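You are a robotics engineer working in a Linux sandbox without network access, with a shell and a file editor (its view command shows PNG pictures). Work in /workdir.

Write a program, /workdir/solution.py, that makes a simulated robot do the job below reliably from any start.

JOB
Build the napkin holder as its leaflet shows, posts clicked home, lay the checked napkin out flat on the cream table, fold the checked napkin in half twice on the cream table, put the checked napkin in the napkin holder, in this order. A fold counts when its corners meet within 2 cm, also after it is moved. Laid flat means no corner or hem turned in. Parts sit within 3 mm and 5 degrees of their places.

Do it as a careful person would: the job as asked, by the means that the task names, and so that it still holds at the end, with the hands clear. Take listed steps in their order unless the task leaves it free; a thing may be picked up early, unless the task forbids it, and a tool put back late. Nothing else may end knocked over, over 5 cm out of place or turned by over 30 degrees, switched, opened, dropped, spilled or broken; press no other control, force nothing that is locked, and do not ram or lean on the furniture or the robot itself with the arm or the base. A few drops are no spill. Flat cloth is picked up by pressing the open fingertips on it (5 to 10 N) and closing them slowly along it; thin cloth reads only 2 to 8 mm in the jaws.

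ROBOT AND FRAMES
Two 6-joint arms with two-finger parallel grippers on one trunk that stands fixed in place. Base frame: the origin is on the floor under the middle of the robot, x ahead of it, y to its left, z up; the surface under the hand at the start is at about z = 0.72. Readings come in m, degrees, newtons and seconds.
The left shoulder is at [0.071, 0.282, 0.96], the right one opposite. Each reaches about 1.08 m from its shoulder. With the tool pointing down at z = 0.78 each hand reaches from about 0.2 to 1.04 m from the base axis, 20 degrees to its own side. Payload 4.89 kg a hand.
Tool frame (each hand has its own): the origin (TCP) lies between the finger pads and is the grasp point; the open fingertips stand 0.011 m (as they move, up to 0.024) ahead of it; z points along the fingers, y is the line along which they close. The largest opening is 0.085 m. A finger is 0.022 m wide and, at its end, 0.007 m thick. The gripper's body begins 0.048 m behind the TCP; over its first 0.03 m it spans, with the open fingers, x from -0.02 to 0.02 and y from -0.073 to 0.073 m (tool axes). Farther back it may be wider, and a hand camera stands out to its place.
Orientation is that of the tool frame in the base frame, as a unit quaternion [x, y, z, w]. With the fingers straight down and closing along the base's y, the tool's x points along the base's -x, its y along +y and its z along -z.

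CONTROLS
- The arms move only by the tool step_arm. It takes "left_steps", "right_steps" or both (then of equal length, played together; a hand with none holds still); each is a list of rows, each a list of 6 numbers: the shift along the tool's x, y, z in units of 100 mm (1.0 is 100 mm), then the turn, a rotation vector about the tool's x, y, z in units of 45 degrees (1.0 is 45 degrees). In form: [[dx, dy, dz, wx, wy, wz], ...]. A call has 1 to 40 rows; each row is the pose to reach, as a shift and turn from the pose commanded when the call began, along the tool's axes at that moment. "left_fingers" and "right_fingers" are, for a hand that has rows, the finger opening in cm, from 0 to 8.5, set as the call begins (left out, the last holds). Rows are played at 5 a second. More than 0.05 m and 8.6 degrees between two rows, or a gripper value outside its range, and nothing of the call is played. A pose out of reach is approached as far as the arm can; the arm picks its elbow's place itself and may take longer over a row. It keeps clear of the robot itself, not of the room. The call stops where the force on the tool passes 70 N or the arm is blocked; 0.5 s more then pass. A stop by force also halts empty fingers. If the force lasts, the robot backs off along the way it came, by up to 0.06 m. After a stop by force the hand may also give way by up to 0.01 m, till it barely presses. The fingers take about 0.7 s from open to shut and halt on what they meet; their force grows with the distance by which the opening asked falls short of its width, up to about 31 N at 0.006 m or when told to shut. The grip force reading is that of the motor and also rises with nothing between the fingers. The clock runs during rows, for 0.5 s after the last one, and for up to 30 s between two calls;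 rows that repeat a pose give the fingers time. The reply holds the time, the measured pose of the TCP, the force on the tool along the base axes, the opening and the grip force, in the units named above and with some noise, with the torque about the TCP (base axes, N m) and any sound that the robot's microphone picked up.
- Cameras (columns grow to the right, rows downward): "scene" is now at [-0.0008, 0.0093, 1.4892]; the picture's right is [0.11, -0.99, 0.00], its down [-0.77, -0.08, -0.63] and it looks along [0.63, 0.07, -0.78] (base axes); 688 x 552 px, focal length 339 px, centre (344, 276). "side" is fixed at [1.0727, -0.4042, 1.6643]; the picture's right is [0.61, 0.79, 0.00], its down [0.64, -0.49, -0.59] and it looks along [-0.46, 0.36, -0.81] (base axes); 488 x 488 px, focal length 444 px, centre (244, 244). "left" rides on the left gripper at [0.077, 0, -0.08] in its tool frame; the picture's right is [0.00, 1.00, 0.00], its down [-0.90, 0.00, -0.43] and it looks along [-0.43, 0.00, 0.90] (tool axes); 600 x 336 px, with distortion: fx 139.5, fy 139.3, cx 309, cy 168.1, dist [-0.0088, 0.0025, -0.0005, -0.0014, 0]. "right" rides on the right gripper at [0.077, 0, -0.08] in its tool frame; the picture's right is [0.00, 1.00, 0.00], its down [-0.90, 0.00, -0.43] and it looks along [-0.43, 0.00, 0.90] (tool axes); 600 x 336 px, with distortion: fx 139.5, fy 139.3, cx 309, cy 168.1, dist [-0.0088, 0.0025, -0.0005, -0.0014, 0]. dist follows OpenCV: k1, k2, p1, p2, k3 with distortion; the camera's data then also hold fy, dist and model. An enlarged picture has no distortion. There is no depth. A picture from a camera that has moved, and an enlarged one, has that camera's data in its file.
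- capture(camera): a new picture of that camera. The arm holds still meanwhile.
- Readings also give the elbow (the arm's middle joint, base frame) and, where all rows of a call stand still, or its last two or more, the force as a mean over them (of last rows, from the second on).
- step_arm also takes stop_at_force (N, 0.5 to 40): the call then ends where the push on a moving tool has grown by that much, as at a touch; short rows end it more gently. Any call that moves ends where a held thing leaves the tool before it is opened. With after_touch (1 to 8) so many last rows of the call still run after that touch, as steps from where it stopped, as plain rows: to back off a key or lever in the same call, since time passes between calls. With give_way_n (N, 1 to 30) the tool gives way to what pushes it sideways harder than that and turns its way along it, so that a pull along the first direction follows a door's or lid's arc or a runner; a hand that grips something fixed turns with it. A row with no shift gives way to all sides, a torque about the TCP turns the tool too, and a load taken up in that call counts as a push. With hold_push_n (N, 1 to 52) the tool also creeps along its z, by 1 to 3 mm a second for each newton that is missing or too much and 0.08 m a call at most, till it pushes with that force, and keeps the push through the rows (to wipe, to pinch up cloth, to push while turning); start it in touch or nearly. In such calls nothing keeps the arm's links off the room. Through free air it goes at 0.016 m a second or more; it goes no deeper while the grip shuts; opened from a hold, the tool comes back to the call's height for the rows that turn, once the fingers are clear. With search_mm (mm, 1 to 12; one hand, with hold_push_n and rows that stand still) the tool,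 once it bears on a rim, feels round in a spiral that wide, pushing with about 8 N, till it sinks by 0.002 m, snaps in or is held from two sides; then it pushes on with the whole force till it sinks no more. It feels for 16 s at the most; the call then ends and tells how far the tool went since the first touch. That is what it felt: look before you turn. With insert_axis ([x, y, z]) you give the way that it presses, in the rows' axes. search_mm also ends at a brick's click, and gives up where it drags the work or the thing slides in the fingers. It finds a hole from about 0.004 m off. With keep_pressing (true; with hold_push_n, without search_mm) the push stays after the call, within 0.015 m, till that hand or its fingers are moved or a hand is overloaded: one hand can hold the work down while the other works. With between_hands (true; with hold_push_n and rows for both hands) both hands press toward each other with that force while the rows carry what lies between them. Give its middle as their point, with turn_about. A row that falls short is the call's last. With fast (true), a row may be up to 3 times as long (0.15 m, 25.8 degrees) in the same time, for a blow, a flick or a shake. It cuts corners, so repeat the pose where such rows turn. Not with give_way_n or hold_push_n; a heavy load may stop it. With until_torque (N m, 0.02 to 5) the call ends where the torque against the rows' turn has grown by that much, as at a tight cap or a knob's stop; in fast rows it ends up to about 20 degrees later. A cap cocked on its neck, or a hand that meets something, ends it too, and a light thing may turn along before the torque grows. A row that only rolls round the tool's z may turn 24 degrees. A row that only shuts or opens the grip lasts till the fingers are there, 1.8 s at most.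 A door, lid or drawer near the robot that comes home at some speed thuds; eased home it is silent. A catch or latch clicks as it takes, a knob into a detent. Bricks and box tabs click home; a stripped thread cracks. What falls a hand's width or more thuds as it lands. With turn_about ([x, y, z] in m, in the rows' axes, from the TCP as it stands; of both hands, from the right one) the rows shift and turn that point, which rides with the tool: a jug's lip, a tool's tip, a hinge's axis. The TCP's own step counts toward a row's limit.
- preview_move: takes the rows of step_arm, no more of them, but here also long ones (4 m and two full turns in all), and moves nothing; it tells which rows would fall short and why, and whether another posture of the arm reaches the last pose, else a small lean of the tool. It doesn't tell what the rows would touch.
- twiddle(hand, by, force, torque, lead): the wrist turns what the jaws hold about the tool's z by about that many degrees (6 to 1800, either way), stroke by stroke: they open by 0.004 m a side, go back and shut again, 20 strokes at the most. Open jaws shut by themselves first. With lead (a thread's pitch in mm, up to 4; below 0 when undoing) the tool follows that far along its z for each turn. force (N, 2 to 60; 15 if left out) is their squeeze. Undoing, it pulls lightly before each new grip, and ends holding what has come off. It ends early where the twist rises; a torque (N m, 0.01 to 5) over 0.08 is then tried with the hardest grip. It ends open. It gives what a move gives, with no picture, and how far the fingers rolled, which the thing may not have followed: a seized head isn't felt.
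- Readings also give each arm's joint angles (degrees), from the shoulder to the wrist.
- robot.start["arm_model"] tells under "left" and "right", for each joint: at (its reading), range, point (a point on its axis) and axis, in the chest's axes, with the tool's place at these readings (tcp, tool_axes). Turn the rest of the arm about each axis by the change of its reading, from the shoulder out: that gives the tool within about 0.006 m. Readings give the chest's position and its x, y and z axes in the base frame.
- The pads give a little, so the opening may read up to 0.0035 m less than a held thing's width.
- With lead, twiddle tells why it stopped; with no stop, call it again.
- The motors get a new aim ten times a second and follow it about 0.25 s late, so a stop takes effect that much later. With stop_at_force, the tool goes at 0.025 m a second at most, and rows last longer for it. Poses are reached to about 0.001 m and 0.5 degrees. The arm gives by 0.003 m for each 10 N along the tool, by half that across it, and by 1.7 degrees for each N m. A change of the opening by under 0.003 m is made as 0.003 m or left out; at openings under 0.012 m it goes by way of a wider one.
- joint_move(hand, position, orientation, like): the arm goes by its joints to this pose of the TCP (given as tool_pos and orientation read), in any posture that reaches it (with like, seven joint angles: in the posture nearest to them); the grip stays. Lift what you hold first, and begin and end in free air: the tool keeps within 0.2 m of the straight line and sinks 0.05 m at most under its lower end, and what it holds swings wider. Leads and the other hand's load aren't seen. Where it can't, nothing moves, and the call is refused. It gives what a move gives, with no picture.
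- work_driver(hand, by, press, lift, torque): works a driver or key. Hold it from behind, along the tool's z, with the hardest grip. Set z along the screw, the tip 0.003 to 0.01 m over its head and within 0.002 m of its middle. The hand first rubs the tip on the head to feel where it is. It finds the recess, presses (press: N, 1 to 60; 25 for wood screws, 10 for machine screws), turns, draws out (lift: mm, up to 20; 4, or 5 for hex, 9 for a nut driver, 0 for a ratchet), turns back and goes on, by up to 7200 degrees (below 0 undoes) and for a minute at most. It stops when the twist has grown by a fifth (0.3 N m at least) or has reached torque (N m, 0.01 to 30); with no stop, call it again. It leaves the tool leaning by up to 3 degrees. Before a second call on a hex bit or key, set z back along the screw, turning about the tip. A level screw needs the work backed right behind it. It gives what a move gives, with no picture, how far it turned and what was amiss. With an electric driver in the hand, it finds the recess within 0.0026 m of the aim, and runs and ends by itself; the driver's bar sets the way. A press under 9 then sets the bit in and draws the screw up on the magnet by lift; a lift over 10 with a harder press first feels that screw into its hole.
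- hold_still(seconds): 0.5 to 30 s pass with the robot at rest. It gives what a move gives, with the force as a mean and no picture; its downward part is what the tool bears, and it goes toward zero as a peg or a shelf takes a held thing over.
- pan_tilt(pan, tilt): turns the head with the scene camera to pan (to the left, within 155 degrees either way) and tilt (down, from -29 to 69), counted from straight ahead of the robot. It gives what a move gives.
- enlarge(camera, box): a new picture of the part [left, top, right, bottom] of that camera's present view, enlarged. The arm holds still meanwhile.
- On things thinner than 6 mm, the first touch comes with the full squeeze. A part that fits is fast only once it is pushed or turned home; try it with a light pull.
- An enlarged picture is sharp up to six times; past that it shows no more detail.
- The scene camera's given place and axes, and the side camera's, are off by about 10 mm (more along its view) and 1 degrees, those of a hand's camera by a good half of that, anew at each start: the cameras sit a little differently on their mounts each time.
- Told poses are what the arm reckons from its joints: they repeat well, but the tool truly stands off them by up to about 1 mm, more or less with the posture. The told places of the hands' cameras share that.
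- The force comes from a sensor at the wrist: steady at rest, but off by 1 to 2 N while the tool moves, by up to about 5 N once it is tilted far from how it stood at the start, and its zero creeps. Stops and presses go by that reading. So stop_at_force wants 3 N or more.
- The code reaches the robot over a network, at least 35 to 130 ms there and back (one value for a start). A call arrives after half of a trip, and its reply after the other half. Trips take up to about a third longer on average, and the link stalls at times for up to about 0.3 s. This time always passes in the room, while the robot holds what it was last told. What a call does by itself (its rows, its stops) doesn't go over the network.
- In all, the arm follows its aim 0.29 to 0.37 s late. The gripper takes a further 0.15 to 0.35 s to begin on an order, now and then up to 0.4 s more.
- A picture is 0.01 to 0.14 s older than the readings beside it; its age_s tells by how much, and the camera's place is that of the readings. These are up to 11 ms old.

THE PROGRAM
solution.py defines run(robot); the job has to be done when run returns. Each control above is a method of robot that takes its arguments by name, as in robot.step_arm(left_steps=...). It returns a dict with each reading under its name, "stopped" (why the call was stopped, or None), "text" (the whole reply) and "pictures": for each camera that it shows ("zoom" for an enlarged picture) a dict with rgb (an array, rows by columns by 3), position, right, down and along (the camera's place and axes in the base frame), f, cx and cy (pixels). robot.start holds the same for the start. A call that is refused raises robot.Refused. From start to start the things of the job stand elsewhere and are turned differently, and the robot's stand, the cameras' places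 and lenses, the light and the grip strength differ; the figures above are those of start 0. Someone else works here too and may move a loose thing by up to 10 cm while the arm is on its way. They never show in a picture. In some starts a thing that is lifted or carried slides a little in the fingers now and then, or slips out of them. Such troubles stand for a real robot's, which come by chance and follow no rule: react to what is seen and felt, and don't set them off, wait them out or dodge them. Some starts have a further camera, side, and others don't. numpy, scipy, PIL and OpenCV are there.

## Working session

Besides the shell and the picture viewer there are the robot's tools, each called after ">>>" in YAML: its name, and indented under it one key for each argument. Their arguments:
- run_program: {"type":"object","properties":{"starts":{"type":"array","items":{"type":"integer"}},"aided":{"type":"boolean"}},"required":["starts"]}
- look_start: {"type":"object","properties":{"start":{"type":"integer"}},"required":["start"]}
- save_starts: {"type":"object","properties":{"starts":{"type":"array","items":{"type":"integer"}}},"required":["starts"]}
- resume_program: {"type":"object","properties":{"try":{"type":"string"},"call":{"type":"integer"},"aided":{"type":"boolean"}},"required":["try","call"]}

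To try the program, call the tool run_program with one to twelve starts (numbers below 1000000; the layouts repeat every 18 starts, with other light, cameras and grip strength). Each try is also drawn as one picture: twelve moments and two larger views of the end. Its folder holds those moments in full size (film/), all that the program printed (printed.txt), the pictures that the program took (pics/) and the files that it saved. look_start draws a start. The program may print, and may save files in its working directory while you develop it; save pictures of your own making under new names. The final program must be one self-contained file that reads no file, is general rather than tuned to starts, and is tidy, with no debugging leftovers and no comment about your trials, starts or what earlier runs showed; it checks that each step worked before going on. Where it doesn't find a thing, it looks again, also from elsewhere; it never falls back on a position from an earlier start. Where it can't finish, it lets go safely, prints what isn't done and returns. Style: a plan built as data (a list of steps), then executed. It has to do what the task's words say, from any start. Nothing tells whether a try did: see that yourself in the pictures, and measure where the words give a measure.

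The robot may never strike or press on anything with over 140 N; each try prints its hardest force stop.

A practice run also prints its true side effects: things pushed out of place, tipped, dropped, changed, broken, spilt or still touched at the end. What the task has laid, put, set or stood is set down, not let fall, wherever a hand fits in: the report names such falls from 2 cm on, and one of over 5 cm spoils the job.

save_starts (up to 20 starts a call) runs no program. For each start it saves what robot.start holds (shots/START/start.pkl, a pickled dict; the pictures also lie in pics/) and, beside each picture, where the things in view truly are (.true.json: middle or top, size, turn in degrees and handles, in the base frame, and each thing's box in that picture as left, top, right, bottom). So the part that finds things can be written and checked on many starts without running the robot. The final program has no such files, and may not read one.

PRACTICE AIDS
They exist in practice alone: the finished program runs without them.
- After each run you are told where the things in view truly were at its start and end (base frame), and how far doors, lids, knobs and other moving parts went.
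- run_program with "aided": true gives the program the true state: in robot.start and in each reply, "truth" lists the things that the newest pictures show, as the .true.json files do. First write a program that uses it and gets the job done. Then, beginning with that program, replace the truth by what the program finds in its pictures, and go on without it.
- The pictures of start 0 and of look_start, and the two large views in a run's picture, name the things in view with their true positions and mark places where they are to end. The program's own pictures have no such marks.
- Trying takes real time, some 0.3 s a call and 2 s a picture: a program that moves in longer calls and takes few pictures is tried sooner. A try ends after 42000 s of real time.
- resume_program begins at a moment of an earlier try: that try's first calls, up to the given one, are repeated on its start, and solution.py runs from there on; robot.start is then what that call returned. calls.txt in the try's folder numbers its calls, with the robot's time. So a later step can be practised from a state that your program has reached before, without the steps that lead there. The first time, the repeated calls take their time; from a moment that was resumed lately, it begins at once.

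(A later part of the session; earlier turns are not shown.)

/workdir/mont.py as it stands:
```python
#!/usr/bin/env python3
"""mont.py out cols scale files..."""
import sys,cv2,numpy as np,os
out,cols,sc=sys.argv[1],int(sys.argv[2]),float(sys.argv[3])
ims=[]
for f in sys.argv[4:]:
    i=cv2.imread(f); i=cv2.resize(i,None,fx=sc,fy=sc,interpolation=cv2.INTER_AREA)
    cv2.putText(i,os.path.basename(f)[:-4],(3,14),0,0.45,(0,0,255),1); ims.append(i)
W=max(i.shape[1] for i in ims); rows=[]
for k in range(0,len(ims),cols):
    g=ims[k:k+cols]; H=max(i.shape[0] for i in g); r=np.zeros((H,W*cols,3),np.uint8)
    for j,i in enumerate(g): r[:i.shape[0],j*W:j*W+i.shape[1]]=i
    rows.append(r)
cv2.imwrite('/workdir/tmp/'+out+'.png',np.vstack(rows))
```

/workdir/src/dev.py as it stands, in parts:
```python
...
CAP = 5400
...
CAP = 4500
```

>>> run_program:
  starts: [36,38,40,41,43,44,45,46,47,49,50,52]
  aided: true

```text
start 36: the program ran to its end; ended at 1174 s after 549 calls; force stops 0; side effects: none; picture: runs/058_start36/film.png
truly, at the start (base frame, m): oak slat middle [0.523, 0.045, 0.736], turned -90.0 degrees; oak slat middle [0.489, 0.169, 0.736], turned 90.0 degrees; oak slat middle [0.637, -0.116, 0.736], turned 5.0 degrees; oak slat middle [0.701, -0.163, 0.736], turned 0.0 degrees; grooved post middle [0.59, -0.237, 0.735], turned -113.0 degrees; grooved post middle [0.461, -0.015, 0.735], turned 156.0 degrees; grooved post middle [0.803, -0.245, 0.735], turned -52.0 degrees; grooved post middle [0.522, -0.323, 0.735], turned 99.0 degrees; checked napkin middle [0.646, 0.419, 0.742], its own corners [[0.589, 0.449, 0.721], [0.632, 0.322, 0.725], [0.679, 0.314, 0.747], [0.668, 0.551, 0.721]], 24% lying open; cream table top [0.785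, -0.27, 0.72], turned -90.0 degrees; napkin holder top [0.671, 0.046, 0.732], turned 89.0 degrees; napkin holder middle [0.671, 0.046, 0.73], turned 89.0 degrees
truly, at the end (base frame, m): oak slat middle [0.643, -0.256, 0.76], turned 179.0 degrees; oak slat middle [0.637, -0.476, 0.76], turned 179.0 degrees; oak slat middle [0.53, -0.363, 0.76], turned -91.0 degrees; oak slat middle [0.75, -0.368, 0.76], turned 89.0 degrees; grooved post middle [0.528, -0.474, 0.756], turned 0.0 degrees; grooved post middle [0.748, -0.479, 0.756], turned -92.0 degrees; grooved post middle [0.753, -0.259, 0.756], turned -91.0 degrees; grooved post middle [0.533, -0.254, 0.756], turned 178.0 degrees; checked napkin middle [0.756, 0.076, 0.726], its own corners [[0.782, -0.085, 0.721], [0.673, -0.038, 0.721], [0.658, 0.188, 0.721], [0.748, 0.225, 0.744]], 53% lying open; cream table top [0.785, -0.27, 0.72], turned -90.0 degrees; napkin holder top [0.64, -0.366, 0.732], turned 89.0 degrees
truly, parts that move: left front window handle turns from 0 (shut) to 90 (open) degrees: 0 at the start, 0 to 0 on the way, 0 at the end
lay the napkin out flat: the napkin does not come flat
TIME UP in lay the napkin out flat

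start 38: the program ran to its end; ended at 479 s after 263 calls; force stops 0; side effects: none; picture: runs/058_start38/film.png
truly, at the start (base frame, m): oak slat middle [0.673, 0.056, 0.736], turned -97.0 degrees; oak slat middle [0.618, -0.004, 0.736], turned -94.0 degrees; oak slat middle [0.863, -0.12, 0.736], turned 0.0 degrees; oak slat middle [0.962, -0.247, 0.736], turned 127.0 degrees; grooved post middle [0.741, -0.319, 0.735], turned 112.0 degrees; grooved post middle [0.657, -0.28, 0.735], turned -30.0 degrees; grooved post middle [0.768, -0.171, 0.735], turned 94.0 degrees; grooved post middle [0.853, -0.263, 0.735], turned 158.0 degrees; checked napkin middle [0.893, 0.466, 0.739], its own corners [[0.841, 0.462, 0.738], [0.896, 0.364, 0.723], [0.904, 0.505, 0.756], [0.842, 0.587, 0.721]], 22% lying open; cream table top [0.935, -0.27, 0.72], turned -90.0 degrees; napkin holder top [0.84, 0.045, 0.732], turned -90.0 degrees
truly, at the end (base frame, m): oak slat middle [0.595, 0.052, 0.726], turned -91.0 degrees; oak slat middle [0.741, 0.153, 0.76], turned 179.0 degrees; oak slat middle [0.737, -0.066, 0.76], turned -1.0 degrees; oak slat middle [0.628, 0.045, 0.76], turned 89.0 degrees; grooved post middle [0.627, -0.065, 0.756], turned 90.0 degrees; grooved post middle [0.63, 0.155, 0.756], turned -91.0 degrees; grooved post middle [0.85, 0.152, 0.756], turned 179.0 degrees; grooved post middle [0.847, -0.068, 0.756], turned 179.0 degrees; checked napkin middle [0.893, 0.466, 0.739], its own corners [[0.841, 0.462, 0.738], [0.896, 0.364, 0.723], [0.904, 0.505, 0.756], [0.842, 0.587, 0.721]], 22% lying open; cream table top [0.935, -0.27, 0.72], turned -90.0 degrees; napkin holder top [0.738, 0.044, 0.732], turned -91.0 degrees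; napkin holder middle [0.738, 0.044, 0.73], turned -91.0 degrees
slide the left slat in: the part has slipped in or out of the fingers
slide the far slat in: no part is in sight that a hand could bring there
slide the far slat in: no part is in sight that a hand could bring there
slide the far slat in: no part is in sight that a hand could bring there
slide the far slat in: no part is in sight that a hand could bring there
slide the far slat in: no part is in sight that a hand could bring there
Not done: slide the far slat in; make room for the napkin; lay the napkin out flat; fold the napkin in half; fold the napkin in half again; put the napkin in the holder; take the hands away

start 40: the program ran to its end; ended at 1202 s after 571 calls; force stops 0; side effects: none; picture: runs/058_start40/film.png
truly, at the start (base frame, m): oak slat middle [0.427, -0.317, 0.736], turned -87.0 degrees; oak slat middle [0.388, -0.315, 0.736], turned -93.0 degrees; oak slat middle [0.605, -0.526, 0.736], turned 5.0 degrees; oak slat middle [0.613, -0.565, 0.736], turned 0.0 degrees; grooved post middle [0.5, -0.647, 0.735], turned 38.0 degrees; grooved post middle [0.418, -0.613, 0.735], turned -121.0 degrees; grooved post middle [0.614, -0.704, 0.735], turned 95.0 degrees; grooved post middle [0.608, -0.634, 0.735], turned 73.0 degrees; checked napkin middle [0.578, 0.047, 0.739], its own corners [[0.524, 0.048, 0.728], [0.571, -0.053, 0.723], [0.582, 0.127, 0.744], [0.543, 0.164, 0.721]], 19% lying open; cream table top [0.685, -0.67, 0.72], turned -90.0 degrees; napkin holder top [0.59, -0.355, 0.732], turned -90.0 degrees; napkin holder middle [0.59, -0.355, 0.73], turned -90.0 degrees
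truly, at the end (base frame, m): oak slat middle [0.585, -0.264, 0.76], turned 0.0 degrees; oak slat middle [0.585, -0.485, 0.76], turned 0.0 degrees; oak slat middle [0.476, -0.374, 0.76], turned 90.0 degrees; oak slat middle [0.695, -0.374, 0.76], turned 90.0 degrees; grooved post middle [0.696, -0.265, 0.756], turned -180.0 degrees; grooved post middle [0.475, -0.485, 0.756], turned -88.0 degrees; grooved post middle [0.695, -0.485, 0.756], turned -89.0 degrees; grooved post middle [0.476, -0.265, 0.756], turned 1.0 degrees; checked napkin middle [0.642, 0.042, 0.731], its own corners [[0.6, 0.017, 0.721], [0.673, 0.209, 0.726], [0.623, 0.073, 0.721], [0.622, -0.127, 0.721]], 38% lying open; cream table top [0.685, -0.67, 0.72], turned -90.0 degrees; napkin holder top [0.586, -0.375, 0.732], turned -90.0 degrees
truly, parts that move: left front window handle turns from 0 (shut) to 90 (open) degrees: 0 at the start, 0 to 0 on the way, 0 at the end
click the near left post home: the fingers did not shut on the part
slide the right slat in: the holder is no longer where it was
lay the napkin out flat: the napkin does not come flat
TIME UP in lay the napkin out flat

start 41: the program ran to its end; ended at 1333 s after 610 calls; force stops 0; side effects: none; picture: runs/058_start41/film.png
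truly, at the start (base frame, m): oak slat middle [0.565, 0.049, 0.736], turned 100.0 degrees; oak slat middle [0.513, 0.091, 0.736], turned 92.0 degrees; oak slat middle [0.76, -0.168, 0.736], turned -1.0 degrees; oak slat middle [0.741, -0.333, 0.736], turned 24.0 degrees; grooved post middle [0.692, -0.234, 0.735], turned -124.0 degrees; grooved post middle [0.82, -0.245, 0.735], turned -137.0 degrees; grooved post middle [0.587, -0.37, 0.735], turned 37.0 degrees; grooved post middle [0.621, -0.243, 0.735], turned 160.0 degrees; checked napkin middle [0.696, 0.369, 0.741], its own corners [[0.641, 0.382, 0.738], [0.722, 0.276, 0.722], [0.649, 0.332, 0.761], [0.615, 0.483, 0.721]], 19% lying open; cream table top [0.835, -0.32, 0.72], turned -90.0 degrees; napkin holder top [0.74, -0.005, 0.732], turned -90.0 degrees; napkin holder middle [0.74, -0.005, 0.73], turned -90.0 degrees; napkin holder leaflet middle [1.038, -0.296, 0.853], turned -85.0 degrees
truly, at the end (base frame, m): oak slat middle [0.71, -0.303, 0.76], turned -180.0 degrees; oak slat middle [0.709, -0.524, 0.76], turned -180.0 degrees; oak slat middle [0.6, -0.413, 0.76], turned -90.0 degrees; oak slat middle [0.819, -0.413, 0.76], turned 90.0 degrees; grooved post middle [0.6, -0.304, 0.756], turned 180.0 degrees; grooved post middle [0.6, -0.524, 0.756], turned 90.0 degrees; grooved post middle [0.82, -0.304, 0.756], turned 180.0 degrees; grooved post middle [0.82, -0.524, 0.756], turned 180.0 degrees; checked napkin middle [0.721, 0.019, 0.725], its own corners [[0.595, 0.18, 0.725], [0.582, -0.141, 0.734], [0.832, -0.142, 0.721], [0.766, 0.146, 0.722]], 69% lying open; cream table top [0.835, -0.32, 0.72], turned -90.0 degrees; napkin holder top [0.71, -0.414, 0.732], turned -90.0 degrees
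truly, parts that move: left front window handle turns from 0 (shut) to 90 (open) degrees: 0 at the start, 0 to 0 on the way, 0 at the end
lay the napkin out flat: the napkin does not come flat
TIME UP in lay the napkin out flat

start 43: the program ran to its end; ended at 1261 s after 602 calls; force stops 0; side effects: none; picture: runs/058_start43/film.png
truly, at the start (base frame, m): oak slat middle [0.28, -0.111, 0.736], turned -94.0 degrees; oak slat middle [0.234, -0.118, 0.736], turned 96.0 degrees; oak slat middle [0.431, -0.274, 0.736], turned -1.0 degrees; oak slat middle [0.463, -0.315, 0.736], turned 0.0 degrees; grooved post middle [0.349, -0.465, 0.735], turned 113.0 degrees; grooved post middle [0.281, -0.339, 0.735], turned -110.0 degrees; grooved post middle [0.453, -0.394, 0.735], turned -45.0 degrees; grooved post middle [0.252, -0.271, 0.735], turned 173.0 degrees; checked napkin middle [0.447, 0.315, 0.741], its own corners [[0.399, 0.328, 0.722], [0.473, 0.229, 0.721], [0.461, 0.373, 0.746], [0.404, 0.431, 0.722]], 21% lying open; cream table top [0.535, -0.42, 0.72], turned -90.0 degrees; napkin holder top [0.44, -0.105, 0.732], turned -90.0 degrees; napkin holder leaflet middle [0.684, -0.355, 0.853], turned -91.0 degrees; napkin holder middle [0.44, -0.105, 0.73], turned -90.0 degrees
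truly, at the end (base frame, m): oak slat middle [0.417, -0.224, 0.76], turned 180.0 degrees; oak slat middle [0.306, -0.333, 0.76], turned -90.0 degrees; oak slat middle [0.415, -0.444, 0.76], turned 0.0 degrees; oak slat middle [0.525, -0.334, 0.76], turned 90.0 degrees; grooved post middle [0.525, -0.445, 0.756], turned 90.0 degrees; grooved post middle [0.306, -0.223, 0.756], turned -1.0 degrees; grooved post middle [0.526, -0.225, 0.756], turned 90.0 degrees; grooved post middle [0.305, -0.443, 0.756], turned 89.0 degrees; checked napkin middle [0.589, 0.086, 0.727], its own corners [[0.704, 0.215, 0.721], [0.716, -0.03, 0.72], [0.446, -0.048, 0.725], [0.429, 0.199, 0.726]], 68% lying open; cream table top [0.535, -0.42, 0.72], turned -90.0 degrees; napkin holder top [0.416, -0.334, 0.732], turned -90.0 degrees; child t-shirt middle [0.457, -0.85, 0.742], its own corners (two of the hem, then the upper outer ends) [[0.407, -0.873, 0.723], [0.461, -0.844, 0.722], [0.49, -0.912, 0.721], [0.413, -0.735, 0.722]], the middle of its top edge [0.502, -0.815, 0.722], 22% lying open
lay the napkin out flat: the napkin does not come flat
TIME UP in lay the napkin out flat

start 44: the program ran to its end; ended at 1247 s after 602 calls; force stops 0; side effects: none; picture: runs/058_start44/film.png
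truly, at the start (base frame, m): oak slat middle [0.535, -0.064, 0.736], turned -90.0 degrees; oak slat middle [0.493, -0.062, 0.736], turned -86.0 degrees; oak slat middle [0.672, -0.223, 0.736], turned 3.0 degrees; oak slat middle [0.727, -0.263, 0.736], turned -1.0 degrees; grooved post middle [0.52, -0.358, 0.735], turned 124.0 degrees; grooved post middle [0.81, -0.308, 0.735], turned -119.0 degrees; grooved post middle [0.513, -0.221, 0.735], turned 125.0 degrees; grooved post middle [0.595, -0.31, 0.735], turned 78.0 degrees; checked napkin middle [0.7, 0.368, 0.74], its own corners [[0.651, 0.407, 0.721], [0.686, 0.28, 0.721], [0.783, 0.414, 0.75], [0.718, 0.492, 0.721]], 21% lying open; cream table top [0.785, -0.37, 0.72], turned -90.0 degrees; napkin holder top [0.69, -0.055, 0.732], turned -90.0 degrees; napkin holder middle [0.69, -0.055, 0.73], turned -90.0 degrees; napkin holder leaflet middle [0.981, -0.334, 0.853], turned -98.0 degrees
truly, at the end (base frame, m): oak slat middle [0.662, -0.265, 0.76], turned -1.0 degrees; oak slat middle [0.655, -0.486, 0.76], turned -2.0 degrees; oak slat middle [0.549, -0.372, 0.76], turned -92.0 degrees; oak slat middle [0.768, -0.377, 0.76], turned 88.0 degrees; grooved post middle [0.771, -0.268, 0.756], turned 179.0 degrees; grooved post middle [0.546, -0.482, 0.756], turned -1.0 degrees; grooved post middle [0.766, -0.488, 0.756], turned 89.0 degrees; grooved post middle [0.551, -0.262, 0.756], turned 179.0 degrees; checked napkin middle [0.658, 0.037, 0.725], its own corners [[0.775, 0.172, 0.721], [0.532, 0.18, 0.721], [0.551, -0.122, 0.721], [0.694, -0.094, 0.723]], 69% lying open; cream table top [0.785, -0.37, 0.72], turned -90.0 degrees; napkin holder top [0.658, -0.375, 0.732], turned -91.0 degrees
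truly, parts that move: left front window handle turns from 0 (shut) to 90 (open) degrees: 0 at the start, 0 to 0 on the way, 0 at the end
click the near left post home: the holder is no longer where it was
lay the napkin out flat: the napkin does not come flat
TIME UP in lay the napkin out flat

start 45: the program ran to its end; ended at 1145 s after 571 calls; force stops 0; side effects: none; picture: runs/058_start45/film.png
truly, at the start (base frame, m): oak slat middle [0.331, 0.16, 0.736], turned 90.0 degrees; oak slat middle [0.282, 0.166, 0.736], turned -102.0 degrees; oak slat middle [0.518, -0.016, 0.736], turned 4.0 degrees; oak slat middle [0.513, -0.129, 0.736], turned 29.0 degrees; grooved post middle [0.407, -0.273, 0.735], turned 31.0 degrees; grooved post middle [0.356, -0.192, 0.735], turned -154.0 degrees; grooved post middle [0.325, -0.008, 0.735], turned -26.0 degrees; grooved post middle [0.323, -0.083, 0.735], turned 136.0 degrees; checked napkin middle [0.484, 0.549, 0.739], its own corners [[0.437, 0.563, 0.731], [0.495, 0.455, 0.724], [0.521, 0.632, 0.739], [0.471, 0.677, 0.721]], 17% lying open; cream table top [0.585, -0.17, 0.72], turned -90.0 degrees; napkin holder top [0.49, 0.145, 0.732], turned -90.0 degrees; napkin holder leaflet middle [0.784, -0.056, 0.853], turned -81.0 degrees; napkin holder middle [0.49, 0.145, 0.73], turned -90.0 degrees
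truly, at the end (base frame, m): oak slat middle [0.462, -0.19, 0.76], turned 0.0 degrees; oak slat middle [0.461, -0.41, 0.76], turned 180.0 degrees; oak slat middle [0.353, -0.299, 0.76], turned -90.0 degrees; oak slat middle [0.572, -0.3, 0.76], turned 90.0 degrees; grooved post middle [0.573, -0.191, 0.756], turned -180.0 degrees; grooved post middle [0.352, -0.409, 0.756], turned 0.0 degrees; grooved post middle [0.353, -0.189, 0.756], turned 0.0 degrees; grooved post middle [0.572, -0.411, 0.756], turned 90.0 degrees; checked napkin middle [0.501, 0.055, 0.729], its own corners [[0.527, 0.11, 0.723], [0.381, 0.066, 0.728], [0.388, 0.177, 0.727], [0.586, 0.122, 0.728]], 41% lying open; cream table top [0.585, -0.17, 0.72], turned -90.0 degrees; napkin holder top [0.462, -0.3, 0.732], turned -90.0 degrees; napkin holder leaflet middle [0.784, -0.056, 0.853], turned -81.0 degrees; child t-shirt middle [0.507, -0.6, 0.742], its own corners (two of the hem, then the upper outer ends) [[0.457, -0.623, 0.723], [0.511, -0.594, 0.722], [0.539, -0.662, 0.721], [0.463, -0.485, 0.722]], the middle of its top edge [0.552, -0.565, 0.722], 22% lying open; folded t-shirt middle [0.43, -0.985, 0.751], turned -89.0 degrees; folded t-shirt middle [0.44, -0.981, 0.73], turned -91.0 degrees
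lay the napkin out flat: the napkin does not come flat
TIME UP in lay the napkin out flat

start 46: the program ran to its end; ended at 1274 s after 588 calls; force stops 0; side effects: none; picture: runs/058_start46/film.png
truly, at the start (base frame, m): oak slat middle [0.68, -0.293, 0.736], turned -88.0 degrees; oak slat middle [0.626, -0.261, 0.736], turned -96.0 degrees; oak slat middle [0.819, -0.468, 0.736], turned -6.0 degrees; oak slat middle [0.829, -0.65, 0.736], turned -43.0 degrees; grooved post middle [0.691, -0.556, 0.735], turned -12.0 degrees; grooved post middle [0.809, -0.534, 0.735], turned -86.0 degrees; grooved post middle [0.64, -0.457, 0.735], turned 176.0 degrees; grooved post middle [0.655, -0.703, 0.735], turned 157.0 degrees; checked napkin middle [0.83, 0.104, 0.741], its own corners [[0.788, 0.104, 0.735], [0.884, 0.021, 0.722], [0.775, 0.104, 0.765], [0.743, 0.212, 0.721]], 16% lying open; cream table top [0.935, -0.62, 0.72], turned -90.0 degrees; napkin holder top [0.84, -0.305, 0.732], turned -90.0 degrees
truly, at the end (base frame, m): oak slat middle [0.814, -0.304, 0.76], turned -1.0 degrees; oak slat middle [0.81, -0.524, 0.76], turned -1.0 degrees; oak slat middle [0.703, -0.412, 0.76], turned -91.0 degrees; oak slat middle [0.922, -0.416, 0.76], turned 89.0 degrees; grooved post middle [0.701, -0.523, 0.756], turned -90.0 degrees; grooved post middle [0.924, -0.306, 0.756], turned 180.0 degrees; grooved post middle [0.704, -0.303, 0.756], turned -91.0 degrees; grooved post middle [0.921, -0.526, 0.756], turned 179.0 degrees; checked napkin middle [0.65, 0.004, 0.726], its own corners [[0.635, 0.184, 0.721], [0.704, 0.097, 0.736], [0.734, -0.168, 0.723], [0.618, -0.125, 0.73]], 43% lying open; cream table top [0.935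, -0.62, 0.72], turned -90.0 degrees; napkin holder top [0.812, -0.414, 0.732], turned -91.0 degrees
truly, parts that move: left front window handle turns from 0 (shut) to 90 (open) degrees: 0 at the start, 0 to 0 on the way, 0 at the end
lay the napkin out flat: the napkin does not come flat
TIME UP in lay the napkin out flat

start 47: the program ran to its end; ended at 1243 s after 579 calls; force stops 0; side effects: none; picture: runs/058_start47/film.png
truly, at the start (base frame, m): oak slat middle [0.658, -0.175, 0.736], turned -89.0 degrees; oak slat middle [0.62, -0.31, 0.736], turned -91.0 degrees; oak slat middle [0.843, -0.386, 0.736], turned 10.0 degrees; oak slat middle [0.838, -0.555, 0.736], turned -152.0 degrees; grooved post middle [0.665, -0.618, 0.735], turned -56.0 degrees; grooved post middle [0.702, -0.53, 0.735], turned 2.0 degrees; grooved post middle [0.791, -0.447, 0.744], turned -85.0 degrees; grooved post middle [0.692, -0.428, 0.735], turned 23.0 degrees; checked napkin middle [0.856, 0.144, 0.743], its own corners [[0.797, 0.176, 0.723], [0.845, 0.055, 0.723], [0.957, 0.051, 0.721], [0.863, 0.279, 0.721]], 25% lying open; cream table top [0.935, -0.52, 0.72], turned -90.0 degrees; napkin holder top [0.84, -0.205, 0.732], turned -90.0 degrees
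truly, at the end (base frame, m): oak slat middle [0.812, -0.514, 0.76], turned 0.0 degrees; oak slat middle [0.814, -0.294, 0.76], turned -1.0 degrees; oak slat middle [0.703, -0.402, 0.76], turned -91.0 degrees; oak slat middle [0.923, -0.404, 0.76], turned 90.0 degrees; grooved post middle [0.922, -0.515, 0.756], turned 179.0 degrees; grooved post middle [0.704, -0.293, 0.756], turned 179.0 degrees; grooved post middle [0.924, -0.295, 0.756], turned 0.0 degrees; grooved post middle [0.702, -0.513, 0.756], turned -92.0 degrees; checked napkin middle [0.755, 0.132, 0.725], its own corners [[0.812, 0.15, 0.721], [0.71, -0.055, 0.731], [0.891, 0.0, 0.722], [0.81, 0.265, 0.723]], 56% lying open; cream table top [0.935, -0.52, 0.72], turned -90.0 degrees; napkin holder top [0.813, -0.404, 0.732], turned -90.0 degrees
click the far left post home: the fingers did not shut on the part
click the far left post home: the part has slipped in or out of the fingers
click the far left post home: the right hand did not get there: stopped in row 1 (right hand): the held thing left the tool; the commanded pose is now the measured one
lay the napkin out flat: the napkin does not come flat
TIME UP in lay the napkin out flat

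start 49: the program ran to its end; ended at 1316 s after 580 calls; force stops 0; side effects: none; picture: runs/058_start49/film.png
truly, at the start (base frame, m): oak slat middle [0.737, 0.072, 0.736], turned -90.0 degrees; oak slat middle [0.691, 0.088, 0.736], turned -86.0 degrees; oak slat middle [0.927, -0.212, 0.736], turned -176.0 degrees; oak slat middle [0.916, -0.137, 0.736], turned 167.0 degrees; grooved post middle [0.754, -0.136, 0.744], turned -85.0 degrees; grooved post middle [0.742, -0.278, 0.735], turned -118.0 degrees; grooved post middle [0.748, -0.334, 0.735], turned 35.0 degrees; grooved post middle [0.674, -0.138, 0.735], turned 145.0 degrees; checked napkin middle [0.894, 0.387, 0.741], its own corners [[0.839, 0.386, 0.723], [0.945, 0.301, 0.722], [0.872, 0.421, 0.758], [0.827, 0.497, 0.721]], 17% lying open; cream table top [0.985, -0.27, 0.72], turned -90.0 degrees; napkin holder top [0.89, 0.045, 0.732], turned -90.0 degrees
truly, at the end (base frame, m): oak slat middle [0.759, -0.285, 0.76], turned -1.0 degrees; oak slat middle [0.756, -0.506, 0.76], turned -1.0 degrees; oak slat middle [0.867, -0.396, 0.76], turned -91.0 degrees; oak slat middle [0.648, -0.394, 0.76], turned -91.0 degrees; grooved post middle [0.869, -0.287, 0.756], turned -91.0 degrees; grooved post middle [0.646, -0.504, 0.756], turned -91.0 degrees; grooved post middle [0.649, -0.284, 0.756], turned 179.0 degrees; grooved post middle [0.866, -0.507, 0.756], turned 179.0 degrees; checked napkin middle [0.787, -0.005, 0.73], its own corners [[0.866, -0.021, 0.721], [0.833, -0.204, 0.723], [0.812, 0.08, 0.721], [0.765, 0.157, 0.721]], 44% lying open; cream table top [0.985, -0.27, 0.72], turned -90.0 degrees; napkin holder top [0.758, -0.396, 0.732], turned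 -91.0 degrees
lay the napkin out flat: the napkin does not come flat
TIME UP in lay the napkin out flat

start 50: the program ran to its end; ended at 225 s after 125 calls; force stops 0; side effects: none; picture: runs/058_start50/film.png
truly, at the start (base frame, m): oak slat middle [0.44, -0.432, 0.736], turned -89.0 degrees; oak slat middle [0.397, -0.439, 0.736], turned -95.0 degrees; oak slat middle [0.568, -0.67, 0.736], turned -180.0 degrees; oak slat middle [0.652, -0.801, 0.736], turned -26.0 degrees; grooved post middle [0.496, -0.865, 0.735], turned -134.0 degrees; grooved post middle [0.383, -0.745, 0.735], turned 87.0 degrees; grooved post middle [0.414, -0.668, 0.735], turned -66.0 degrees; grooved post middle [0.49, -0.771, 0.735], turned 56.0 degrees; checked napkin middle [0.57, -0.096, 0.745], its own corners [[0.505, -0.086, 0.723], [0.595, -0.186, 0.726], [0.684, -0.106, 0.721], [0.544, 0.03, 0.722]], 24% lying open; cream table top [0.685, -0.77, 0.72], turned -90.0 degrees; napkin holder top [0.59, -0.455, 0.732], turned -90.0 degrees; shutter rail middle [0.625, 0.36, 0.816], turned -90.0 degrees; locking peg middle [0.528, 0.36, 0.751], turned -90.0 degrees; brass hinge middle [0.472, 0.36, 0.769], turned -90.0 degrees
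truly, at the end (base frame, m): oak slat middle [0.44, -0.432, 0.736], turned -89.0 degrees; oak slat middle [0.397, -0.439, 0.736], turned -95.0 degrees; oak slat middle [0.568, -0.67, 0.736], turned -180.0 degrees; oak slat middle [0.652, -0.801, 0.736], turned -26.0 degrees; grooved post middle [0.7, -0.347, 0.756], turned 89.0 degrees; grooved post middle [0.542, -0.696, 0.735], turned -111.0 degrees; grooved post middle [0.48, -0.343, 0.756], turned 87.0 degrees; grooved post middle [0.696, -0.567, 0.756], turned -179.0 degrees; checked napkin middle [0.57, -0.096, 0.745], its own corners [[0.505, -0.086, 0.723], [0.595, -0.186, 0.726], [0.684, -0.106, 0.721], [0.544, 0.03, 0.722]], 24% lying open; cream table top [0.685, -0.77, 0.72], turned -90.0 degrees; napkin holder top [0.588, -0.455, 0.732], turned -91.0 degrees; louvre middle [0.495, 1.008, 0.809], turned -90.0 degrees; napkin holder middle [0.588, -0.455, 0.73], turned -91.0 degrees; louvre middle [0.495, 1.06, 0.809], turned -90.0 degrees; napkin holder leaflet middle [0.897, -0.614, 0.853], turned -95.0 degrees
click the near left post home: the part has slipped in or out of the fingers
click the near right post home: the right hand did not get there: stopped in row 11 (right hand): the held thing left the tool; the commanded pose is now the measured one
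click the near right post home: no part is in sight that a hand could bring there
click the near right post home: no part is in sight that a hand could bring there
click the near right post home: no part is in sight that a hand could bring there
click the near right post home: no part is in sight that a hand could bring there
Not done: click the near right post home; slide the left slat in; slide the right slat in; slide the near slat in; slide the far slat in; make room for the napkin; lay the napkin out flat; fold the napkin in half; fold the napkin in half again; put the napkin in the holder; take the hands away

start 52: the program ran to its end; ended at 1140 s after 547 calls; force stops 0; side effects: none; picture: runs/058_start52/film.png
truly, at the start (base frame, m): oak slat middle [0.374, 0.002, 0.736], turned -88.0 degrees; oak slat middle [0.326, -0.004, 0.736], turned -81.0 degrees; oak slat middle [0.554, -0.183, 0.736], turned 1.0 degrees; oak slat middle [0.588, -0.219, 0.736], turned -2.0 degrees; grooved post middle [0.526, -0.322, 0.735], turned 172.0 degrees; grooved post middle [0.519, -0.401, 0.735], turned -72.0 degrees; grooved post middle [0.34, -0.163, 0.735], turned -143.0 degrees; grooved post middle [0.412, -0.275, 0.735], turned -113.0 degrees; checked napkin middle [0.569, 0.338, 0.741], its own corners [[0.517, 0.345, 0.734], [0.577, 0.25, 0.722], [0.649, 0.351, 0.721], [0.518, 0.461, 0.721]], 20% lying open; cream table top [0.635, -0.32, 0.72], turned -90.0 degrees; napkin holder top [0.54, -0.005, 0.732], turned -90.0 degrees; napkin holder middle [0.54, -0.005, 0.73], turned -90.0 degrees; napkin holder leaflet middle [0.821, -0.305, 0.853], turned -93.0 degrees
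truly, at the end (base frame, m): oak slat middle [0.515, -0.139, 0.76], turned 180.0 degrees; oak slat middle [0.514, -0.36, 0.76], turned 0.0 degrees; oak slat middle [0.405, -0.249, 0.76], turned -90.0 degrees; oak slat middle [0.624, -0.249, 0.76], turned 90.0 degrees; grooved post middle [0.625, -0.14, 0.756], turned 179.0 degrees; grooved post middle [0.624, -0.36, 0.756], turned 90.0 degrees; grooved post middle [0.405, -0.139, 0.756], turned 0.0 degrees; grooved post middle [0.404, -0.359, 0.756], turned 89.0 degrees; checked napkin middle [0.614, 0.272, 0.727], its own corners [[0.607, 0.218, 0.721], [0.656, 0.438, 0.726], [0.677, 0.281, 0.721], [0.574, 0.073, 0.73]], 48% lying open; cream table top [0.635, -0.32, 0.72], turned -90.0 degrees; napkin holder top [0.515, -0.25, 0.732], turned -90.0 degrees; child t-shirt middle [0.557, -0.75, 0.742], its own corners (two of the hem, then the upper outer ends) [[0.507, -0.773, 0.723], [0.561, -0.744, 0.722], [0.589, -0.812, 0.721], [0.513, -0.635, 0.722]], the middle of its top edge [0.602, -0.715, 0.722], 22% lying open
lay the napkin out flat: the napkin does not come flat
TIME UP in lay the napkin out flat
```

```bash
cd /workdir
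for s in 36 41; do echo == $s; grep -E ">> (cloth|plan|TROUBLE|pinch|span|STEP lay|sweep)" runs/058_start$s/log.txt | cut -c7-170 | sed 's/np.float64//g' | tail -75; done; for r in runs/058_*; do tail -1 $r/log.txt | cut -c1-10; grep "^#" $r/log.txt | tail -1 | cut -c1-30; done
```

```text
== 36
STEP lay the napkin out flat 726
cloth 59 #259 a=0.245 box=0.214x0.160 open=0.24 top=0.787  d=[134, 53, 239, 129, 164, 232] z=[1, 5, 27, 1]
plan -0.79 [0.3]  spin -5 way -90 tilt 70 run 0.24 [0.6402 0.0593]
pinch [(0.0048, 35.5)]
cloth 60 #274 a=0.242 box=0.257x0.157 open=0.24 top=0.78  d=[211, 193, 112, 98, 142, 267] z=[2, 5, 1, 1]
plan -0.95 [0.6]  spin 50 way 90 tilt 70 run 0.24 [0.6402 0.1293]
pinch [(0.0027, 11.3)]
cloth 61 #291 a=0.363 box=0.370x0.152 open=0.35 top=0.758  d=[152, 260, 93, 197, 139, 339] z=[1, 1, 1, 1]
plan -0.85 [(0.49)]  spin -12 way -90 tilt 70 run 0.24 [0.6402 0.0593]
pinch [(0.0023, 15.2)]
cloth 62 #306 a=0.487 box=0.416x0.203 open=0.47 top=0.748  d=[201, 280, 179, 290, 118, 394] z=[1, 1, 1, 2]
plan -0.82 [0.6, 0.6]  spin -61 way -90 tilt 0 run 0.24 [0.6402 0.0593]
pinch [(0.0021, 31.2), (0.0101, 34.0)]
TROUBLE the fingers caught more than one layer
cloth 63 #324 a=0.495 box=0.411x0.205 open=0.48 top=0.747  d=[207, 279, 174, 283, 114, 389] z=[1, 1, 1, 1]
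plan -0.73 [0.6]  spin -20 way 90 tilt 70 run 0.24 [0.6402 0.1293]
pinch [(0.0021, 24.5)]
cloth 64 #341 a=0.385 box=0.361x0.150 open=0.37 top=0.749  d=[56, 269, 88, 240, 317, 188] z=[1, 1, 1, 1]
plan -0.95 [0.6]  spin -1 way -90 tilt 70 run 0.24 [0.6402 0.0593]
pinch [(0.0032, 23.2)]
TROUBLE the fingers caught more than one layer
cloth 65 #355 a=0.381 box=0.358x0.152 open=0.37 top=0.749  d=[53, 263, 88, 230, 310, 180] z=[1, 2, 1, 2]
plan -0.95 [0.6]  spin -7 way -90 tilt 70 run 0.24 [0.6402 0.0593]
pinch [(0.0032, 25.4)]
TROUBLE the fingers caught more than one layer
cloth 66 #369 a=0.382 box=0.356x0.161 open=0.37 top=0.75  d=[59, 254, 87, 220, 303, 169] z=[1, 2, 1, 2]
plan -0.94 [0.6]  spin -15 way -90 tilt 70 run 0.24 [0.6402 0.0593]
pinch [(0.0027, 36.0)]
cloth 67 #384 a=0.385 box=0.354x0.154 open=0.36 top=0.754  d=[54, 286, 82, 276, 331, 239] z=[1, 5, 6, 2]
plan -2.22 [1.0, 0.6] hem spin 0 way 180 tilt 0 run 0.17 [0.6402 0.0593]
pinch [(0.0036, 25.0), (0.0032, 23.7)]
TROUBLE the fingers caught more than one layer
cloth 68 #402 a=0.375 box=0.338x0.151 open=0.36 top=0.758  d=[44, 279, 78, 260, 315, 230] z=[1, 9, 8, 1]
plan -1.27 [1.0]  spin 11 way 90 tilt 70 run 0.24 [0.6402 0.1293]
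pinch [(0.0023, 24.6)]
cloth 69 #419 a=0.385 box=0.372x0.158 open=0.37 top=0.754  d=[122, 288, 101, 241, 336, 190] z=[4, 22, 17, 1]
plan -2.94 [0.6]  spin -13 way -90 tilt 70 run 0.24 [0.6402 0.0593]
pinch [(0.008, 22.6)]
TROUBLE the fingers caught more than one layer
cloth 70 #433 a=0.386 box=0.373x0.158 open=0.37 top=0.753  d=[133, 281, 92, 259, 345, 193] z=[3, 17, 19, 1]
plan -2.92 [0.6]  spin -27 way -90 tilt 70 run 0.24 [0.6402 0.0593]
pinch [(0.0023, 27.0)]
cloth 71 #448 a=0.361 box=0.392x0.151 open=0.35 top=0.746  d=[149, 244, 153, 262, 376, 114] z=[1, 1, 11, 6]
plan -1.76 [0.6, 0.6] hem spin 11 way 0 tilt 70 run 0.24 [0.6802 0.0593]
pinch [(0.0023, 36.2), (0.0023, 22.0)]
span 0.164 0.179
cloth 72 #468 a=0.526 box=0.319x0.215 open=0.51 top=0.748  d=[127, 221, 133, 259, 307, 231] z=[3, 1, 1, 14]
plan -1.35 [0.6, 0.6] hem spin -91 way 90 tilt 45 run 0.24 [0.6402 0.0593]
pinch [(0.0, 5.7), (0.0023, 23.4)]
TROUBLE the fingers did not catch the cloth
cloth 73 #486 a=0.548 box=0.320x0.219 open=0.53 top=0.741  d=[125, 230, 146, 260, 320, 229] z=[2, 1, 1, 17]
plan -2.09 [0.6, 1.0] hem spin -3 way 0 tilt 70 run 0.24 [0.6802 0.0593]
pinch [(0.0027, 35.7), (0.0023, 35.7)]
span 0.156 0.175
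cloth 74 #506 a=0.589 box=0.327x0.229 open=0.57 top=0.746  d=[129, 215, 176, 276, 308, 259] z=[1, 1, 8, 23]
plan -2.2 [0.6, 1.0] hem spin -2 way 0 tilt 70 run 0.24 [0.6402 0.0593]
pinch [(0.0027, 25.5), (0.0023, 25.7)]
span 0.177 0.2
cloth 75 #526 a=0.581 box=0.327x0.227 open=0.56 top=0.744  d=[112, 212, 170, 265, 296, 246] z=[3, 1, 8, 23]
TROUBLE the napkin does not come flat
STEP lay the napkin out flat 4330
cloth 76 #529 a=0.581 box=0.327x0.227 open=0.56 top=0.744  d=[112, 212, 170, 265, 296, 246] z=[3, 1, 8, 23]
plan -2.19 [0.6, 1.0] hem spin 2 way 0 tilt 70 run 0.24 [0.6802 0.0593]
pinch [(0.0027, 35.8), (0.0023, 31.3)]
span 0.172 0.188
cloth 77 #549 a=0.538 box=0.314x0.224 open=0.53 top=0.753  d=[119, 226, 100, 313, 300, 274] z=[1, 1, 1, 24]
== 41
pinch [(0.0029, 28.4)]
cloth 60 #288 a=0.434 box=0.391x0.177 open=0.42 top=0.762  d=[160, 270, 203, 250, 114, 389] z=[1, 23, 6, 1]
plan -1.4 [0.6, 0.6] hem spin -36 way 180 tilt 0 run 0.17 [0.6942 0.0118]
TROUBLE the napkin is no longer where it was
cloth 61 #298 a=0.434 box=0.393x0.177 open=0.42 top=0.762  d=[160, 270, 203, 250, 114, 389] z=[1, 23, 6, 1]
plan -1.4 [0.6, 0.6] hem spin -36 way 180 tilt 0 run 0.17 [0.6942 0.0118]
TROUBLE the napkin is no longer where it was
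cloth 62 #308 a=0.433 box=0.392x0.178 open=0.42 top=0.762  d=[160, 270, 203, 250, 114, 389] z=[1, 23, 6, 1]
plan -1.4 [0.6, 0.6] hem spin -36 way 180 tilt 0 run 0.17 [0.6942 0.0118]
TROUBLE the napkin is no longer where it was
cloth 63 #318 a=0.434 box=0.392x0.177 open=0.42 top=0.762  d=[160, 270, 203, 250, 114, 389] z=[1, 23, 6, 1]
plan -1.4 [0.6, 0.6] hem spin -36 way 180 tilt 0 run 0.17 [0.6942 0.0118]
TROUBLE the napkin is no longer where it was
cloth 64 #328 a=0.434 box=0.393x0.177 open=0.42 top=0.762  d=[160, 270, 203, 250, 114, 389] z=[1, 23, 6, 1]
plan -0.87 [0.6]  spin 29 way -90 tilt 70 run 0.24 [0.6942 0.0118]
pinch [(0.002, 19.4)]
cloth 65 #343 a=0.388 box=0.337x0.160 open=0.37 top=0.749  d=[28, 302, 75, 242, 275, 270] z=[1, 1, 1, 1]
plan -1.51 [0.6, 0.6] hem spin 94 way -90 tilt 20 run 0.24 [0.6542 0.0118]
pinch [(0.0041, 22.5), (0.0032, 23.0)]
TROUBLE the fingers caught more than one layer
cloth 66 #361 a=0.423 box=0.331x0.179 open=0.41 top=0.75  d=[32, 304, 95, 238, 273, 269] z=[1, 1, 1, 1]
plan -0.83 [0.6]  spin 0 way 90 tilt 70 run 0.24 [0.6942 0.0818]
pinch [(0.0093, 30.0)]
cloth 67 #377 a=0.371 box=0.352x0.154 open=0.36 top=0.748  d=[98, 262, 85, 228, 174, 299] z=[4, 5, 6, 3]
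plan -1.84 [0.6, 0.6] hem spin -12 way 0 tilt 70 run 0.24 [0.6942 0.0118]
pinch [(0.0023, 23.4), (0.0055, 3.9)]
TROUBLE the fingers caught more than one layer
cloth 68 #395 a=0.372 box=0.336x0.159 open=0.36 top=0.748  d=[85, 269, 78, 224, 192, 287] z=[1, 1, 5, 2]
plan -0.96 [0.6]  spin 3 way -90 tilt 70 run 0.24 [0.6942 0.0118]
pinch [(0.0081, 18.5)]
TROUBLE the fingers caught more than one layer
cloth 69 #409 a=0.370 box=0.335x0.158 open=0.36 top=0.746  d=[84, 280, 76, 230, 205, 291] z=[1, 1, 5, 2]
plan -1.65 [0.6, 0.6] hem spin -18 way 0 tilt 70 run 0.24 [0.6942 0.0118]
pinch [(0.0029, 7.9), (0.0032, 29.8)]
span 0.159 0.193
cloth 70 #429 a=0.527 box=0.325x0.222 open=0.52 top=0.749  d=[221, 310, 108, 316, 211, 376] z=[11, 1, 1, 2]
plan -2.06 [0.6, 1.0] hem spin 18 way 180 tilt 0 run 0.17 [0.6942 0.0118]
pinch [(0.0023, 23.1), (0.0023, 22.6)]
span 0.152 0.17
cloth 71 #449 a=0.524 box=0.294x0.278 open=0.51 top=0.757  d=[279, 299, 63, 283, 220, 328] z=[5, 13, 1, 1]
plan -2.0 [0.6, 1.0] hem spin -92 way 90 tilt 20 run 0.24 [0.6942 0.0118]
pinch [(0.0023, 18.8), (0.0023, 11.4)]
span 0.127 0.154
cloth 72 #469 a=0.741 box=0.328x0.301 gap=0.079 open=0.72 top=0.757  d=[326, 211, 269, 291, 374, 396] z=[5, 12, 32, 1]
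plan -2.35 [1.0, 1.0] hem spin -3 way 180 tilt 0 run 0.17 [0.6942 0.0118]
pinch [(0.002, 29.6), (0.0023, 29.4)]
span 0.182 0.213
cloth 73 #489 a=0.817 box=0.325x0.310 gap=0.048 open=0.79 top=0.757  d=[314, 271, 286, 281, 418, 397] z=[5, 1, 15, 1]
plan -2.05 [1.0, 0.6] hem spin 89 way -90 tilt 0 run 0.24 [0.6942 0.0118]
pinch [(0.002, 18.9), (0.002, 29.8)]
span 0.157 0.187
cloth 74 #509 a=0.773 box=0.333x0.298 gap=0.071 open=0.74 top=0.759  d=[259, 243, 283, 320, 403, 373] z=[4, 4, 11, 1]
TROUBLE the napkin does not come flat
STEP lay the napkin out flat 3568
cloth 75 #512 a=0.773 box=0.332x0.300 gap=0.071 open=0.74 top=0.759  d=[259, 243, 283, 320, 403, 373] z=[4, 4, 11, 1]
plan -2.35 [1.0, 1.0] hem spin 1 way 180 tilt 0 run 0.17 [0.6942 0.0118]
pinch [(0.002, 30.0), (0.0023, 20.3)]
span 0.176 0.2
cloth 76 #532 a=0.786 box=0.319x0.306 gap=0.090 open=0.76 top=0.76  d=[287, 291, 211, 289, 387, 373] z=[3, 4, 13, 1]
plan -1.98 [0.6, 1.0] hem spin -90 way 90 tilt -20 run 0.24 [0.6942 0.0118]
pinch [(0.0023, 21.0), (0.0023, 15.9)]
span 0.148 0.171
cloth 77 #552 a=0.769 box=0.332x0.274 gap=0.080 open=0.74 top=0.746  d=[315, 219, 229, 203, 318, 363] z=[5, 25, 1, 2]
plan -2.18 [0.6, 1.0] hem spin 2 way 180 tilt 0 run 0.17 [0.6942 0.0118]
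pinch [(0.002, 29.8), (0.002, 19.0)]
span 0.168 0.199
cloth 78 #572 a=0.722 box=0.314x0.300 gap=0.066 open=0.69 top=0.753  d=[308, 288, 245, 223, 384, 362] z=[14, 8, 8, 3]
plan -1.68 [0.6, 0.6] hem spin 4 way 180 tilt 0 run 0.17 [0.6942 0.0118]
pinch [(0.0029, 29.7), (0.002, 29.7)]
TROUBLE the fingers caught more than one layer
cloth 79 #590 a=0.757 box=0.307x0.298 gap=0.065 open=0.72 top=0.752  d=[293, 290, 249, 246, 401, 357] z=[7, 9, 8, 6]
plan -1.45 [0.6, 0.6] hem spin 0 way 90 tilt 20 run 0.24 [0.6942 0.0118]
pinch [(0.002, 18.2), (0.002, 19.4)]
span 0.138 0.147
cloth 80 #610 a=0.712 box=0.330x0.286 gap=0.116 open=0.69 top=0.749  d=[321, 250, 295, 174, 400, 341] z=[5, 14, 1, 2]
   >> clot
#549 t=1173.6 real=4657 enlarg
   >> TROU
#263 t=479.3 real=683 enlarge 
   >> clot
#571 t=1201.5 real=4533 enlarg
   >> clot
#610 t=1332.5 real=4630 enlarg
   >> clot
#602 t=1260.6 real=4563 enlarg
   >> clot
#602 t=1246.4 real=4638 enlarg
   >> clot
#571 t=1144.6 real=4537 enlarg
   >> clot
#588 t=1273.5 real=4764 enlarg
   >> clot
#579 t=1243.3 real=4520 enlarg
   >> clot
#580 t=1315.6 real=4686 enlarg
   >> TROU
#125 t=224.6 real=340 enlarge 
   >> clot
#547 t=1139.9 real=4673 enlarg
```

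```bash
cd /workdir && ./mont.py out 7 0.5 runs/058_start36/c*.jpg runs/058_start41/c*.jpg | tail -1; ls runs/058_start36/c*.jpg | wc -l
```

```text
19
```

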